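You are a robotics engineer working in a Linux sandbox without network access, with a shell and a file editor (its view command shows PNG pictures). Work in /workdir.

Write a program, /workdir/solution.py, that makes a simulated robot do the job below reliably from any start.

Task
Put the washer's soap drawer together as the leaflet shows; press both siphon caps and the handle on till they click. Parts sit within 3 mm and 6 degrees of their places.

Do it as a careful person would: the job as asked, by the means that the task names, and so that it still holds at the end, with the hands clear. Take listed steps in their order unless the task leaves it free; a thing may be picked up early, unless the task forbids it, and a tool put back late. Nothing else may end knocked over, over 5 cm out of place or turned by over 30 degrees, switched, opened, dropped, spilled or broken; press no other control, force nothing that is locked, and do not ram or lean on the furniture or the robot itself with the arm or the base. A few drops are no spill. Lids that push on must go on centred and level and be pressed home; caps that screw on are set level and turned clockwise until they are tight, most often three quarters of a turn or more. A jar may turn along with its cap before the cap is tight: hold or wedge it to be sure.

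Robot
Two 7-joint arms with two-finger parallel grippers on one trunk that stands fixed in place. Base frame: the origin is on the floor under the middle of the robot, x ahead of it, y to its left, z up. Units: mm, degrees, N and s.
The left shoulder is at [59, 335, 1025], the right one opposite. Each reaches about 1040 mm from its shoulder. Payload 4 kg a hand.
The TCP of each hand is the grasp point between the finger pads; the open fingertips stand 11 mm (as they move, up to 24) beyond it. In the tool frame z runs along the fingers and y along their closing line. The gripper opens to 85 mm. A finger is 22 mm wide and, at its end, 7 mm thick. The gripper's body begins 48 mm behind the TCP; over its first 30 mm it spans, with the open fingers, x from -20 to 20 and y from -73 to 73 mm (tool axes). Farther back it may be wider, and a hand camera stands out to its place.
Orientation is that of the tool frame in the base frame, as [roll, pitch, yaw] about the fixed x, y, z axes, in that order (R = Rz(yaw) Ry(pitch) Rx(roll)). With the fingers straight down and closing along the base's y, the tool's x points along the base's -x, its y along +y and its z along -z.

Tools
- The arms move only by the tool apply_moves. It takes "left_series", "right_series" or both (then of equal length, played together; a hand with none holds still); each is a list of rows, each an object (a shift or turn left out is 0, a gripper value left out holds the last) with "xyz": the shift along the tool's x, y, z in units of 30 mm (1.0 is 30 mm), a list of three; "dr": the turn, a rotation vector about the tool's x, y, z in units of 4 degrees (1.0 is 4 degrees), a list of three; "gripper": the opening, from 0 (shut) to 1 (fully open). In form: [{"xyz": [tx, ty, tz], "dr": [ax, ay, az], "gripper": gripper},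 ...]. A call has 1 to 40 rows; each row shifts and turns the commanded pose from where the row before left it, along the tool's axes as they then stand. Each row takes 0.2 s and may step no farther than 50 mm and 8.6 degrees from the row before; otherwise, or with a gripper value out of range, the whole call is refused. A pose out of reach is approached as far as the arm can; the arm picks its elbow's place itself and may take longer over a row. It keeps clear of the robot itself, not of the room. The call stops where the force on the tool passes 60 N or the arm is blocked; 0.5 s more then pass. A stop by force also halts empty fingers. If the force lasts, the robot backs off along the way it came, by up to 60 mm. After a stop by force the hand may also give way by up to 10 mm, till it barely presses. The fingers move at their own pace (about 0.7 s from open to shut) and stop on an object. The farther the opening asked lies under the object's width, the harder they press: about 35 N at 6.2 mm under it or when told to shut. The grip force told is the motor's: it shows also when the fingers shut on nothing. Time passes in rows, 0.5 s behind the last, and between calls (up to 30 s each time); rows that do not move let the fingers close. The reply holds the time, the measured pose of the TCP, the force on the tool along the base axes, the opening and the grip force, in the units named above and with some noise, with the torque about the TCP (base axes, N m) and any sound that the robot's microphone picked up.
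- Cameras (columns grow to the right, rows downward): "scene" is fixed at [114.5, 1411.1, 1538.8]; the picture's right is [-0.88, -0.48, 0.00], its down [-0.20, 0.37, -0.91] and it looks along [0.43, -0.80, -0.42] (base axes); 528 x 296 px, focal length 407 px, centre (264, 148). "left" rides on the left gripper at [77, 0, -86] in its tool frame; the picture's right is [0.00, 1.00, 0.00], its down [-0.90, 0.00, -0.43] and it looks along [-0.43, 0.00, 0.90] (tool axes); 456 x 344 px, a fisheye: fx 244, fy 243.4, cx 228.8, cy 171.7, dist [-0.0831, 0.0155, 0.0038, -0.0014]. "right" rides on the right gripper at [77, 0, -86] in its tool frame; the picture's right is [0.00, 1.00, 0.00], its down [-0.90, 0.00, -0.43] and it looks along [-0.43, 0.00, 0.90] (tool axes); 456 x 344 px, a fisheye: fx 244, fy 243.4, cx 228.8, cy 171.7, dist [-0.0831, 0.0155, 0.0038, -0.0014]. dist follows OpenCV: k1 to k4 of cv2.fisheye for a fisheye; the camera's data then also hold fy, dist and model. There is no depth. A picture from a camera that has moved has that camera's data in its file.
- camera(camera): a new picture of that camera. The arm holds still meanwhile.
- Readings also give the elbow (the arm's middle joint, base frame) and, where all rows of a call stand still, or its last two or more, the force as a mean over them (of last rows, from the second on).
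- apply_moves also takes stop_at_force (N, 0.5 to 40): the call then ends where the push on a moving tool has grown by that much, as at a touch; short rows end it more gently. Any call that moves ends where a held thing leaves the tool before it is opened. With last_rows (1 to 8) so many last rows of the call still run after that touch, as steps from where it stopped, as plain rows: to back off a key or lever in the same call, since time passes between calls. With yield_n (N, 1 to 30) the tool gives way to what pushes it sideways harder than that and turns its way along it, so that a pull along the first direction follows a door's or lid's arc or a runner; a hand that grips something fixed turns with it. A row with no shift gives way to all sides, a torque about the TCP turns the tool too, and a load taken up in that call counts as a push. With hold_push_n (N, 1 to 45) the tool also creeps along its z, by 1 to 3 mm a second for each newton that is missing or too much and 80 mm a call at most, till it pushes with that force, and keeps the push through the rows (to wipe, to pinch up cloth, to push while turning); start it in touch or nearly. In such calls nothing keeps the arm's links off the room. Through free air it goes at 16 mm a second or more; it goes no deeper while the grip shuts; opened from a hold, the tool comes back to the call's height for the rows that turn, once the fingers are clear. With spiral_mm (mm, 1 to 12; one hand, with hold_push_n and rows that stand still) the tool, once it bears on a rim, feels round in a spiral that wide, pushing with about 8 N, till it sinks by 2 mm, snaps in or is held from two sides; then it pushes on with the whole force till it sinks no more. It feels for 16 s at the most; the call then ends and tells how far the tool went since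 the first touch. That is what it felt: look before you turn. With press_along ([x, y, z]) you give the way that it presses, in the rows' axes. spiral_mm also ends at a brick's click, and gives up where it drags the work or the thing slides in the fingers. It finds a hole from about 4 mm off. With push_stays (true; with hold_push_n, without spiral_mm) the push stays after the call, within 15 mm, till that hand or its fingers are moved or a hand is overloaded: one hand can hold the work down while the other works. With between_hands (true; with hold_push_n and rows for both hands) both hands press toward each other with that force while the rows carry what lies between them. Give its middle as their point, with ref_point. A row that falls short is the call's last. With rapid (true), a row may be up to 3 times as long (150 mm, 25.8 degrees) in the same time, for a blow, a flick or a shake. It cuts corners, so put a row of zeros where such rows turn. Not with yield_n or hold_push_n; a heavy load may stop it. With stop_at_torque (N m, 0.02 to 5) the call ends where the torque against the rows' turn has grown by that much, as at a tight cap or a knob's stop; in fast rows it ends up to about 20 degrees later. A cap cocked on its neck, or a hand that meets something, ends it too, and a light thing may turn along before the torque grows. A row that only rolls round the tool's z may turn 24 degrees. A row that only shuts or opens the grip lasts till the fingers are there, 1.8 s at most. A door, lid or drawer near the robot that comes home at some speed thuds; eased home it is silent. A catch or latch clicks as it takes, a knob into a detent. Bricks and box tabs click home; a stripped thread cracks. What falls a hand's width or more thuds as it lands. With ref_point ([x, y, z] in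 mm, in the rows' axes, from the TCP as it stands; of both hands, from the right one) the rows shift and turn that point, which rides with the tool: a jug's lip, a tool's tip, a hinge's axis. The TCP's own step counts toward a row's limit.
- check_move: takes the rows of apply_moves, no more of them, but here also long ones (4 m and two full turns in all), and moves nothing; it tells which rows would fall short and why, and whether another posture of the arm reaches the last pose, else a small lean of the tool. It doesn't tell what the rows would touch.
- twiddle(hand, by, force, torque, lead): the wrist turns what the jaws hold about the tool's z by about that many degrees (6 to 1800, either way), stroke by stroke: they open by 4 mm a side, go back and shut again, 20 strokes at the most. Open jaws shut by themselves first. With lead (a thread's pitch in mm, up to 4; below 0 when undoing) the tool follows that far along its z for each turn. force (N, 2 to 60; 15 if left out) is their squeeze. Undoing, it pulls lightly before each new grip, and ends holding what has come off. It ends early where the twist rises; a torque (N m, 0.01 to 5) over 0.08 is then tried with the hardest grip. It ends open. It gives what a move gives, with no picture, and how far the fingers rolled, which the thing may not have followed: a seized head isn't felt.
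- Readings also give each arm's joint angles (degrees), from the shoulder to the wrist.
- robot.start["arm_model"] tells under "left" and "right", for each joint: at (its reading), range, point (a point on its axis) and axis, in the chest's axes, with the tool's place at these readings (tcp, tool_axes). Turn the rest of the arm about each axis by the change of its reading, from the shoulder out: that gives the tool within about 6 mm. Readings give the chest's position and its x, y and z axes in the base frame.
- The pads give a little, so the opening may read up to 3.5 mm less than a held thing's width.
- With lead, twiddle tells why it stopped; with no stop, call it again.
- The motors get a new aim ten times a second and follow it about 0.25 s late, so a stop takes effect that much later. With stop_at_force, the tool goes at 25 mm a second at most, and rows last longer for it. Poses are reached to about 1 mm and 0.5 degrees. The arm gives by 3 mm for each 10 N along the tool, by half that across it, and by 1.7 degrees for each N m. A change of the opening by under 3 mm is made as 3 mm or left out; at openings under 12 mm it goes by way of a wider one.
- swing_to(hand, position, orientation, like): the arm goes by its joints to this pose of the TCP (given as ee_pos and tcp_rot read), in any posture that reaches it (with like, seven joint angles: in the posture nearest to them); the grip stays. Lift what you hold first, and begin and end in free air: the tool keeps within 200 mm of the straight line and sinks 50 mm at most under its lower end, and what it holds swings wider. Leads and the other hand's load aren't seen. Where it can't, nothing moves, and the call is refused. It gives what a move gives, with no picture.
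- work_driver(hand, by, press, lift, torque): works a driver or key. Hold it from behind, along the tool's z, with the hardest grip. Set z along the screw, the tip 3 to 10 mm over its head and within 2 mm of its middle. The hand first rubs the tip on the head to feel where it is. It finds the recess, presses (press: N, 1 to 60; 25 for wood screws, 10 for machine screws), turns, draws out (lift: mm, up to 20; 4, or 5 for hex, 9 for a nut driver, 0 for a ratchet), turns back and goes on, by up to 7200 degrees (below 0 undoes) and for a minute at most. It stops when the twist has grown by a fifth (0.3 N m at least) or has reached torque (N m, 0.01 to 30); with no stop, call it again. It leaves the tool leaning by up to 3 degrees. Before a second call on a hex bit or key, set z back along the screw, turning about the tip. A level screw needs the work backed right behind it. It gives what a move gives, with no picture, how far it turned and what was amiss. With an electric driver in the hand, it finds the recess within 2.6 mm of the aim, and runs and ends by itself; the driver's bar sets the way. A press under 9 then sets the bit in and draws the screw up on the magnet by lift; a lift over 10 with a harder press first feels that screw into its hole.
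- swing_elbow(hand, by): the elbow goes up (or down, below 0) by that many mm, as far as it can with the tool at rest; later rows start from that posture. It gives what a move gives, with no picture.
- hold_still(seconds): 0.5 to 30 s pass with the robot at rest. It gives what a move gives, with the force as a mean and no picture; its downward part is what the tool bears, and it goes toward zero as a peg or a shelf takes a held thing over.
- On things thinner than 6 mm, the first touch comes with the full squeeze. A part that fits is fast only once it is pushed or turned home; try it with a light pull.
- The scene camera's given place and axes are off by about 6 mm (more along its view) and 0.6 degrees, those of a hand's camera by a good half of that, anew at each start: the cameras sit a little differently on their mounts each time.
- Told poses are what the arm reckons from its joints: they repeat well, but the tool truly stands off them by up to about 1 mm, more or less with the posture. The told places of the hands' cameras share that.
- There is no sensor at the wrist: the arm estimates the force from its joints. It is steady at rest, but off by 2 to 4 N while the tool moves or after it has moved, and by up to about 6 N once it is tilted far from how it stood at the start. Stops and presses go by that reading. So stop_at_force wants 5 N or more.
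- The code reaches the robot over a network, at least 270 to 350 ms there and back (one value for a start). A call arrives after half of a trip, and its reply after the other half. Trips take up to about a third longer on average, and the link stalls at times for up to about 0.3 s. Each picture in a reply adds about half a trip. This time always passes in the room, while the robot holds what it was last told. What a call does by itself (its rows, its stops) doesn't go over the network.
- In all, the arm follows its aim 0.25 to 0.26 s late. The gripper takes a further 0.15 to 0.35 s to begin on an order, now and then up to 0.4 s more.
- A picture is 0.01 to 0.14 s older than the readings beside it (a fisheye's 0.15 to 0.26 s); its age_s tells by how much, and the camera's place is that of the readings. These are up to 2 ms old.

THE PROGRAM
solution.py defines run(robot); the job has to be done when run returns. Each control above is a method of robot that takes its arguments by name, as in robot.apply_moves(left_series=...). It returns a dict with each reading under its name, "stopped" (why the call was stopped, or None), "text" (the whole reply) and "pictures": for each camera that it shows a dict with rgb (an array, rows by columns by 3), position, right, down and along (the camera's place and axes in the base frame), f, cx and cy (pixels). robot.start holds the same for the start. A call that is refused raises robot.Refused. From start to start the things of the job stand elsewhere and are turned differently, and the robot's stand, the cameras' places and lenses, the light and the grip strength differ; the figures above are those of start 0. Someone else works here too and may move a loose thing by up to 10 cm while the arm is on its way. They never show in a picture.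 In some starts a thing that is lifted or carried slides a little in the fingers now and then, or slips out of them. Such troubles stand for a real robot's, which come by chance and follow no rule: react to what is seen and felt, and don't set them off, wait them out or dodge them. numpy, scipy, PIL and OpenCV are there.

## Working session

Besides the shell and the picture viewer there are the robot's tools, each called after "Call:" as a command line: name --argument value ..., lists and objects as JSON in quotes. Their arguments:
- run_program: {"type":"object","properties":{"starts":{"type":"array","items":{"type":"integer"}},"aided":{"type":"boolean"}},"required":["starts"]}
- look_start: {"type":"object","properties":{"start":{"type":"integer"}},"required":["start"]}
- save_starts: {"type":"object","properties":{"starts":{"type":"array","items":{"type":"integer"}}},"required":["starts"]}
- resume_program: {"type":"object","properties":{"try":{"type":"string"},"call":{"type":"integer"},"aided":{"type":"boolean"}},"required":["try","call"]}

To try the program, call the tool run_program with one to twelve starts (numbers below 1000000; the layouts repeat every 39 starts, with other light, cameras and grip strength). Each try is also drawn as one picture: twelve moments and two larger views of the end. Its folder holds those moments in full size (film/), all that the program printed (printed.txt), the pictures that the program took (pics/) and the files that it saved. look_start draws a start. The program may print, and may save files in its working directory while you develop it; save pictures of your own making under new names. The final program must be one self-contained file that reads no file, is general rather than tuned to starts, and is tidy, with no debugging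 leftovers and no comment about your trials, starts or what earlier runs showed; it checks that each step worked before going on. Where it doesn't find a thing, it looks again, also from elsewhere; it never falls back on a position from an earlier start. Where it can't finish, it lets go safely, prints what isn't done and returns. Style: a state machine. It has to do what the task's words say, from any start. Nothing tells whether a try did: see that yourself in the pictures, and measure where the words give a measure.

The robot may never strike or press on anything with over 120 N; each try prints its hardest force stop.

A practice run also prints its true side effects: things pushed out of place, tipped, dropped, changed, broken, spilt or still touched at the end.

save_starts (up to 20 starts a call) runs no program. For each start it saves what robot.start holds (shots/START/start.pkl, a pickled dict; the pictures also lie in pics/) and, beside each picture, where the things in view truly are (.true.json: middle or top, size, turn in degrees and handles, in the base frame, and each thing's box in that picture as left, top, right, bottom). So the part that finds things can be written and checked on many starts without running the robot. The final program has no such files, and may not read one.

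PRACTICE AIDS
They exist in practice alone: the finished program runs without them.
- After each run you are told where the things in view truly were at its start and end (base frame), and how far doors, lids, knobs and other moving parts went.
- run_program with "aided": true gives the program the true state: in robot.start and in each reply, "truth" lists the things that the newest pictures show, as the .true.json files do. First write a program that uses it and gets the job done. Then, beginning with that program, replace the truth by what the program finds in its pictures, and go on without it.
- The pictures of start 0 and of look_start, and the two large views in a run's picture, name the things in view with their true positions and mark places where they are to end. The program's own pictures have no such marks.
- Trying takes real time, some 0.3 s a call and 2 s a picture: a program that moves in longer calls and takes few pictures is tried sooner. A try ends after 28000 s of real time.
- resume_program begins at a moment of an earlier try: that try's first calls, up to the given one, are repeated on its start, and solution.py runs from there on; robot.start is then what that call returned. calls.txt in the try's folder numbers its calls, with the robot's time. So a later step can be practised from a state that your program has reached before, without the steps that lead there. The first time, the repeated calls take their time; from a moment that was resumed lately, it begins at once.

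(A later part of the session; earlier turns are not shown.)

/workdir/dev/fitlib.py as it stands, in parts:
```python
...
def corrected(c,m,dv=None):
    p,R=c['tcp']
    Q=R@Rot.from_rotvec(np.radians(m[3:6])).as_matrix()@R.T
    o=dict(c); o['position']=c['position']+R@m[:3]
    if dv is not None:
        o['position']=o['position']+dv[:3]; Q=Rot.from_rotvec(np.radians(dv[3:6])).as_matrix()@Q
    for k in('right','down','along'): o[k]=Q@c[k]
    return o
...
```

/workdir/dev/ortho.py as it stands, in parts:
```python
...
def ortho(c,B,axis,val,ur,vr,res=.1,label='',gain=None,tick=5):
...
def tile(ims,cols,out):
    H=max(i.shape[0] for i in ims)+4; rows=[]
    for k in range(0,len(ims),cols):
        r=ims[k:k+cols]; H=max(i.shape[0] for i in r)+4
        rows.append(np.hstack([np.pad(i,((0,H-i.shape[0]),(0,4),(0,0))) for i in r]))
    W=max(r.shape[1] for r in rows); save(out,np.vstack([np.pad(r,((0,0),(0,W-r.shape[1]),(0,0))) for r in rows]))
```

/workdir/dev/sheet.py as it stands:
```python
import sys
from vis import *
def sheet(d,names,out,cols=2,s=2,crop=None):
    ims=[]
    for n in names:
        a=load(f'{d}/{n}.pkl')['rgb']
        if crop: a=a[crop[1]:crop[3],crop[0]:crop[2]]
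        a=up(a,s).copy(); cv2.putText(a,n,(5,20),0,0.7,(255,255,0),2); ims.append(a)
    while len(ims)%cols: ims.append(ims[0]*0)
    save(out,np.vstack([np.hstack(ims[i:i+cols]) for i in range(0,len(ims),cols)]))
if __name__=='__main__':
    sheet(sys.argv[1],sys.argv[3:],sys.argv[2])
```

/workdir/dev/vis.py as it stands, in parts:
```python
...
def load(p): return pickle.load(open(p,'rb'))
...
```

Call:
run_program --starts '[4]'

```text
start 4: the program ran to its end; ended at 76 s after 56 calls; force stops 0; side effects: none; picture: runs/005_start4/film.png
truly, at the start (base frame, mm): long divider middle [428.0, 30.0, 785.0], turned -90.0 degrees; short divider middle [613.0, -160.0, 784.0], turned -90.0 degrees; gel flap middle [613.0, -240.0, 784.0], turned -90.0 degrees; sieve middle [513.0, -160.0, 784.0], turned -90.0 degrees; short divider middle [513.0, -240.0, 784.0], turned -90.0 degrees; softener cover middle [433.0, 276.0, 763.0], turned -90.0 degrees; front panel middle [578.0, 350.0, 790.0], turned 180.0 degrees; siphon cap middle [477.0, 9.0, 761.0], turned 36.0 degrees; siphon cap middle [468.0, -314.0, 751.0], turned -104.0 degrees; drawer handle middle [498.0, 278.0, 758.0], turned -91.0 degrees; soap drawer shell middle [583.0, 34.0, 778.0], turned -90.0 degrees; soap drawer job board middle [528.0, 50.0, 752.0], turned -90.0 degrees; soap drawer leaflet middle [785.0, 50.0, 873.0], turned -90.0 degrees
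truly, at the end (base frame, mm): long divider middle [428.0, 30.0, 785.0], turned -90.0 degrees; short divider middle [613.0, -160.0, 784.0], turned -90.0 degrees; gel flap middle [613.0, -240.0, 784.0], turned -90.0 degrees; sieve middle [513.0, -160.0, 784.0], turned -90.0 degrees; short divider middle [513.0, -240.0, 784.0], turned -90.0 degrees; softener cover middle [433.0, 276.0, 763.0], turned -90.0 degrees; front panel middle [578.0, 350.0, 790.0], turned 180.0 degrees; siphon cap middle [477.0, 9.0, 761.0], turned 36.0 degrees; siphon cap middle [468.0, -314.0, 751.0], turned -104.0 degrees; drawer handle middle [498.0, 278.0, 758.0], turned -91.0 degrees; soap drawer shell middle [583.0, 34.0, 778.0], turned -90.0 degrees; soap drawer job board middle [528.0, 50.0, 752.0], turned -90.0 degrees; soap drawer leaflet middle [785.0, 50.0, 873.0], turned -90.0 degrees
1 is at the shoulder); short by 111.0 mm and 0.0 degrees; no clear posture reaches the last pose from here)
every row is in reach
go left [ 520.  180. 1030.] err [ 0.6 -0.3 -0.3] [ 0. -0. -0.] F [-0.6, -0.3, -1.0] open 85.1 None q [0.8, 27.6, -28.1, 76.7, 12.9, 78.7, 151.4] t 36.0
go left [ 365.8   35.8 1082. ] err [ 0.5 -0.4 -0.1] [-0.2 -0.1  0. ] F [-1.7, 0.0, 0.7] open 85.1 None q [9.2, -11.5, -33.2, 144.7, 3.3, -19.6, 170.4] t 39.0
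go right [ 480.  -60. 1000.] err [ 0.1  0.  -0.7] [-0.   0.1 -0.1] F [0.6, 0.7, 0.3] open 85.1 None q [5.3, 36.5, -49.6, 76.8, 27.4, 79.1, 85.5] t 42.3
go right [ 480.  -60. 1000.] err [ 0.1  0.  -0.6] [-0.   0.1 -0.1] F [0.6, 0.8, 0.3] open 85.1 None q [5.3, 36.4, -49.6, 76.8, 27.4, 79.1, 85.5] t 43.5
(array([480.1, -60. , 999.4]), array([[-7.64920236e-01,  6.44120319e-01, -2.45924423e-03],
       [ 6.44122649e-01,  7.64922198e-01, -2.10833489e-04],
       [ 1.74532837e-03, -1.74532571e-03, -9.99996954e-01]]))
go right [ 480.  -60. 1000.] err [ 0.   0.1 -0.6] [-0.   0.1 -0.1] F [0.4, 0.3, 0.1] open 45.1 None q [5.4, 36.4, -49.6, 76.8, 27.3, 79.1, 85.5] t 48.7
(array([480.1, -60. , 999.4]), array([[-7.64920236e-01,  6.44120319e-01, -2.45924423e-03],
       [ 6.44122649e-01,  7.64922198e-01, -2.10833489e-04],
       [ 1.74532837e-03, -1.74532571e-03, -9.99996954e-01]]))
go right [ 480.  -60. 1000.] err [ 0.1  0.  -0.6] [-0.   0.1 -0.1] F [0.5, 0.3, 0.1] open 22.1 None q [5.4, 36.4, -49.6, 76.8, 27.3, 79.1, 85.5] t 53.3
(array([480.1, -60. , 999.4]), array([[-7.64920236e-01,  6.44120319e-01, -2.45924423e-03],
       [ 6.44122649e-01,  7.64922198e-01, -2.10833489e-04],
       [ 1.74532837e-03, -1.74532571e-03, -9.99996954e-01]]))
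go right [ 480.  -60. 1000.] err [ 0.1  0.  -0.6] [-0.   0.1 -0.1] F [0.3, 0.1, 0.1] open 4.5 None q [5.4, 36.4, -49.6, 76.8, 27.3, 79.1, 85.5] t 57.9
(array([480.1, -60. , 999.4]), array([[-7.64920236e-01,  6.44120319e-01, -2.45924423e-03],
       [ 6.44122649e-01,  7.64922198e-01, -2.10833489e-04],
       [ 1.74532837e-03, -1.74532571e-03, -9.99996954e-01]]))
go right [ 480.  -60. 1000.] err [-0.1  0.  -0.6] [ 0.  -0.1 -0. ] F [-0.6, 0.0, 0.2] open 4.5 None q [16.1, 30.7, -27.8, 77.6, 14.4, 75.0, 5.7] t 64.0
go right [480. -60. 920.] err [-0.1  0.6  0.2] [ 0.  -0.1  0.1] F [0.3, 0.9, 0.5] open 4.5 None q [16.8, 34.9, -26.1, 86.1, 16.6, 62.7, 3.7] t 67.6
go right [480. -60. 920.] err [ 0.2  0.2 -0.7] [ 0.2 -0.1 -0.3] F [-0.5, 0.4, 0.1] open 4.5 None q [30.1, 32.2, -3.8, 86.8, 2.2, 60.9, -74.7] t 73.2
```

```bash
cd /workdir/dev; head -32 ../runs/005_start4/printed.txt | cut -c1-700; python3 - <<'EOF'
from ortho import *
d='../runs/005_start4/'
def tv(n,axis,ur,vr,res=.25):
    c=corrected(load(d+n+'.pkl'),np.array([1.14,3.42,.53,.19,-.1,-.11])); p,R=load(d+n+'_r.pkl')
    c=dict(c); c['position']=R.T@(c['position']-p)
    for k in('right','down','along'): c[k]=R.T@c[k]
    return ortho(c,np.zeros(3),axis,0,ur,vr,res,label=n,tick=10,gain=1)[:,:]
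tile([tv('g_front85','x',(-90,90),(-150,35),.3),tv('g_front22','x',(-90,90),(-150,35),.3),tv('g_front4','x',(-90,90),(-150,35),.3),tv('g_side','y',(-70,130),(-200,35),.3),tv('g_back','x',(-90,90),(-200,35),.3),tv('g_side2','y',(-70,130),(-260,35),.35)],3,'../tmp/a.png')
EOF
python3 sheet.py ../runs/005_start4 ../tmp/b.png g_front22 g_side2 own22 own4
```

```text
go right [ 450. -350. 1050.] err [-0.9  0.5  0.2] [ 0.2 -0.2  0. ] F [0.1, -1.6, -0.3] open 85.1 None q [-52.3, 27.1, -74.1, 91.2, 26.1, 81.4, 156.0] t 1.5
go left [520. 130. 950.] err [ 0.7 -0.3 -0.6] [ 0.   0.1 -0. ] F [-0.9, -0.7, -0.8] open 85.1 None q [7.8, 33.4, -25.8, 82.5, 15.0, 67.6, 144.4] t 3.4
   hold [520.4, 129.6, 949.7] [180.0, 0.1, 180.0]
   hold [520.4, 129.6, 949.7] [180.0, 0.1, 180.0]
go left [520. 130. 920.] err [-0.3 -0.5  0.1] [ 0. -0. -0.] F [-0.9, -0.2, -0.4] open 85.1 None q [8.0, 35.1, -25.4, 85.6, 16.1, 62.9, 143.3] t 8.1
go left [520. 130. 950.] err [-1.  -0.4  0.4] [-0.  -0.1 -0.1] F [-1.3, -1.0, -0.3] open 85.1 None q [7.6, 33.2, -26.2, 82.8, 15.2, 67.4, 144.1] t 9.2
go left [550. 130. 950.] err [ 0.2  0.  -0.4] [-0.   0.1  0. ] F [-0.9, 0.2, 0.5] open 85.1 None q [7.7, 36.9, -25.7, 76.3, 15.9, 70.4, 145.8] t 10.2
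go left [520. 130. 950.] err [-0.2  0.1 -0.2] [ 0.  -0.2  0. ] F [-0.5, 0.3, 0.8] open 85.1 None q [7.4, 33.3, -26.5, 82.9, 15.5, 67.3, 143.9] t 11.3
go left [520. 100. 950.] err [ 0.1 -0.3 -0.1] [0.1 0.  0. ] F [-0.1, -0.7, 0.3] open 85.1 None q [11.2, 35.0, -26.4, 79.7, 16.0, 68.9, 140.8] t 12.3
go left [520. 130. 950.] err [-0.2 -0.6  0.5] [-0.1 -0.1 -0.1] F [-1.3, -1.0, -0.8] open 85.1 None q [8.0, 33.1, -25.4, 82.7, 14.6, 67.4, 144.7] t 13.4
go left [520. 130. 980.] err [ 0.  -0.2  0.7] [-0.1 -0.1 -0. ] F [-1.6, -1.4, -0.5] open 85.1 None q [7.8, 31.6, -26.0, 79.4, 14.0, 72.0, 145.3] t 14.5
go left [520. 130. 950.] err [-0.4 -0.2 -0.5] [ 0. -0. -0.] F [-1.3, -0.1, 1.0] open 85.1 None q [7.9, 33.2, -25.6, 82.7, 14.9, 67.4, 144.4] t 15.5
go left [520.5 130.  950. ] err [-0.8 -0.1 -0.1] [ 0.  -0.1 -0. ] F [-1.4, -0.1, 1.0] open 85.1 None q [7.9, 33.2, -25.7, 82.7, 14.9, 67.4, 144.4] t 16.6
go left [521. 130. 950.] err [ 0.1 -0.6 -0.2] [ 0. -0. -0.] F [-2.3, -0.9, 0.4] open 85.1 None q [7.9, 33.4, -25.6, 82.4, 14.9, 67.6, 144.4] t 17.6
go left [521.5 130.  950. ] err [-0.4 -0.6 -0.1] [ 0.  -0.1 -0. ] F [-2.2, -1.0, 0.3] open 85.1 None q [7.9, 33.4, -25.6, 82.4, 14.9, 67.5, 144.4] t 18.7
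go left [521.5 130.5 950. ] err [-0.4 -1.1 -0.1] [ 0.  -0.1 -0. ] F [-2.3, -0.9, 0.3] open 85.1 None q [7.9, 33.4, -25.6, 82.4, 14.9, 67.5, 144.4] t 19.7
go left [521.5 131.  950. ] err [-0.3 -0.1 -0.2] [ 0. -0. -0.] F [-1.3, -1.1, 1.0] open 85.1 None q [7.7, 33.3, -25.7, 82.5, 14.9, 67.5, 144.6] t 20.8
go left [521.5 131.  949.5] err [-0.2 -0.1  0.4] [ 0.  -0.1 -0. ] F [-1.3, -1.0, 1.0] open 85.1 None q [7.8, 33.3, -25.7, 82.5, 14.9, 67.5, 144.6] t 22.1
go left [521.5 131.  949. ] err [ 0.   0.2 -0.2] [ 0.  -0.1 -0. ] F [-0.4, -1.6, 0.3] open 85.1 None q [7.8, 33.4, -25.6, 82.6, 15.0, 67.4, 144.6] t 23.1
go left [521. 131. 949.] err [ 0.4  0.2 -0.1] [ 0.  -0.1 -0. ] F [-0.4, -1.6, 0.3] open 85.1 None q [7.8, 33.4, -25.6, 82.6, 15.0, 67.4, 144.6] t 24.1
go left [520.5 131.  949. ] err [-0.1 -0.8  0. ] [ 0.  -0.1 -0. ] F [-1.1, -0.7, 0.4] open 85.1 None q [7.8, 33.3, -25.7, 82.7, 15.0, 67.3, 144.5] t 25.2
   hold [520.4, 130.3, 949.0] [180.0, 0.1, 180.0]
go left [520. 130. 890.] err [ 0.4 -0.2  0.5] [ 0. -0. -0.] F [-0.7, -0.1, -0.1] open 85.1 None q [8.3, 37.2, -24.7, 87.8, 17.2, 58.7, 142.4] t 30.3
   hold [520.3, 129.9, 890.3] [180.0, 0.1, 180.0]
{'stopped': None, 'text': 'left hand would fall short: row 2, 3 (row 2: joint 6, 7 at its end (1 is at the shoulder); short by 2.0 mm and 12.0 degrees; another posture of the arm reaches the last pose)', 'left hand would fall short': 'row 2, 3 (row 2: joint 6, 7 at its end (1 is at the shoulder); short by 2.0 mm and 12.0 degrees; another posture of the arm reaches the last pose)', 'pictures': {}}
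every row is in reach
left hand would fall short: row 2 (row 2: joint 4 at its end (1 is at the shoulder); short by 111.0 mm and 0.0 degrees; no clear posture reaches the last pose from here)
every row is in reach
go left [ 520.  180. 1030.] err [ 0.6 -0.3 -0.3] [ 0. -0. -0.] F [-0.6, -0.3, -1.0] open 85.1 None q [0.8, 27.6, -28.1, 76.7, 12.9, 78.7, 151.4] t 36.0
go left [ 365.8   35.8 1082. ] err [ 0.5 -0.4 -0.1] [-0.2 -0.1  0. ] F [-1.7, 0.0, 0.7] open 85.1 None q [9.2, -11.5, -33.2, 144.7, 3.3, -19.6, 170.4] t 39.0
go right [ 480.  -60. 1000.] err [ 0.1  0.  -0.7] [-0.   0.1 -0.1] F [0.6, 0.7, 0.3] open 85.1 None q [5.3, 36.5, -49.6, 76.8, 27.4, 79.1, 85.5] t 42.3
go right [ 480.  -60. 1000.] err [ 0.1  0.  -0.6] [-0.   0.1 -0.1] F [0.6, 0.8, 0.3] open 85.1 None q [5.3, 36.4, -49.6, 76.8, 27.4, 79.1, 85.5] t 43.5
```

View /workdir/tmp/a.png

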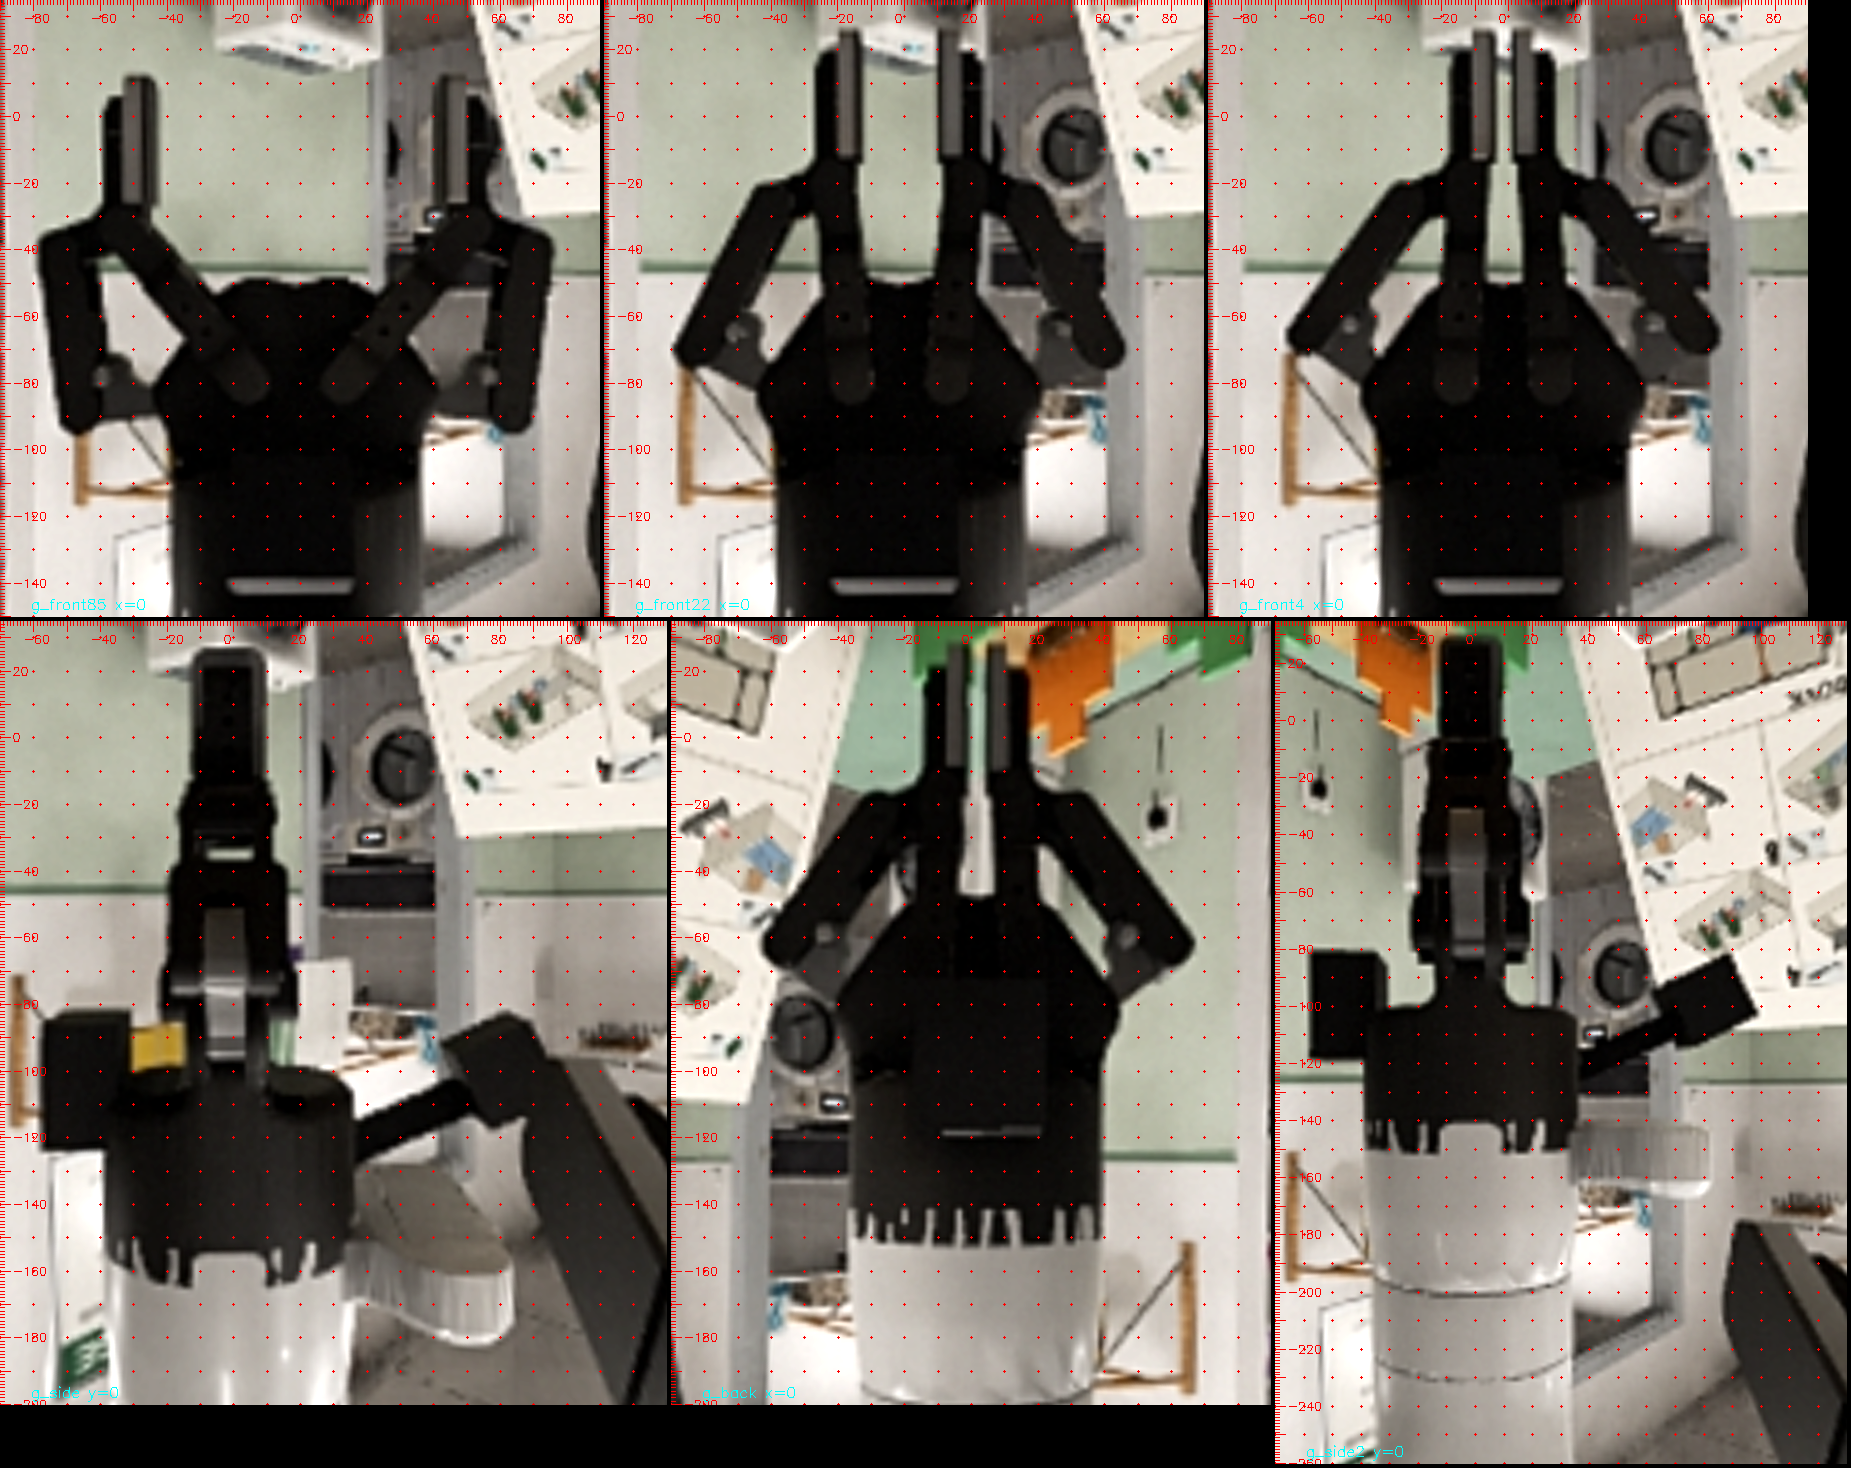

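View /workdir/tmp/b.png

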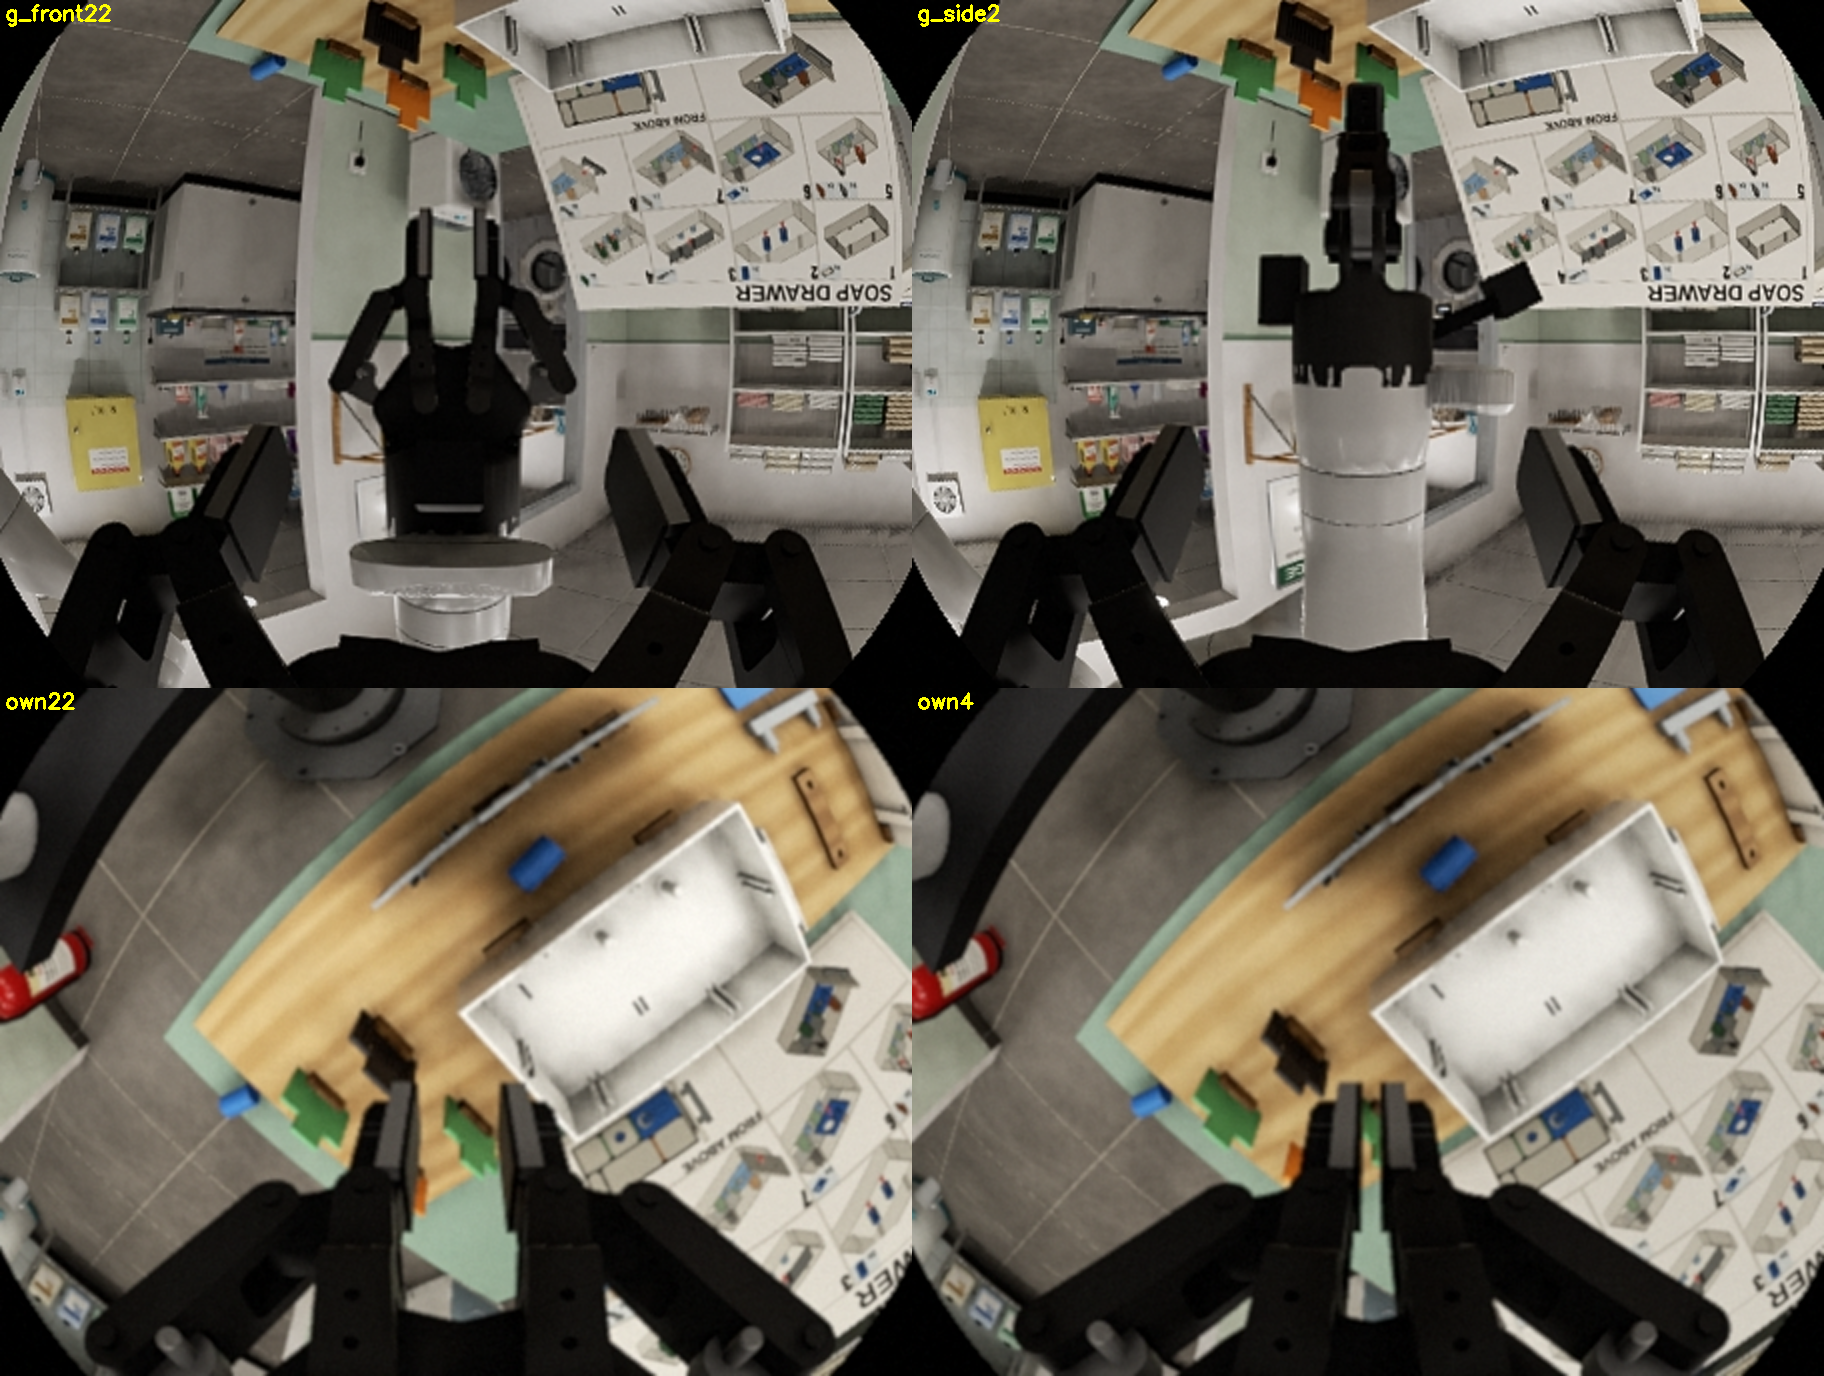

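```bash
cd /workdir/dev; python3 - <<'EOF'
from ortho import *
C=load('cal4.pkl'); B=np.array([528.,50,0])
o=lambda n,*a,**k: ortho(C[n],B,*a,label=n,**k)
tile([o('s_d','y',-208,(45,125),(745,825),.15),o('s_all','y',-208,(-55,25),(745,825),.15),o('ld_c','z',762,(-70,100),(-115,-10),.22),
o('fp_a','z',762,(280,325),(-35,135),.25),o('s_all','z',740,(-420,420),(-200,200),.9,tick=50),o('fp_c','y',294,(-35,135),(745,835),.25)],3,'../tmp/a.png')
EOF
```

```text
(no output)
```

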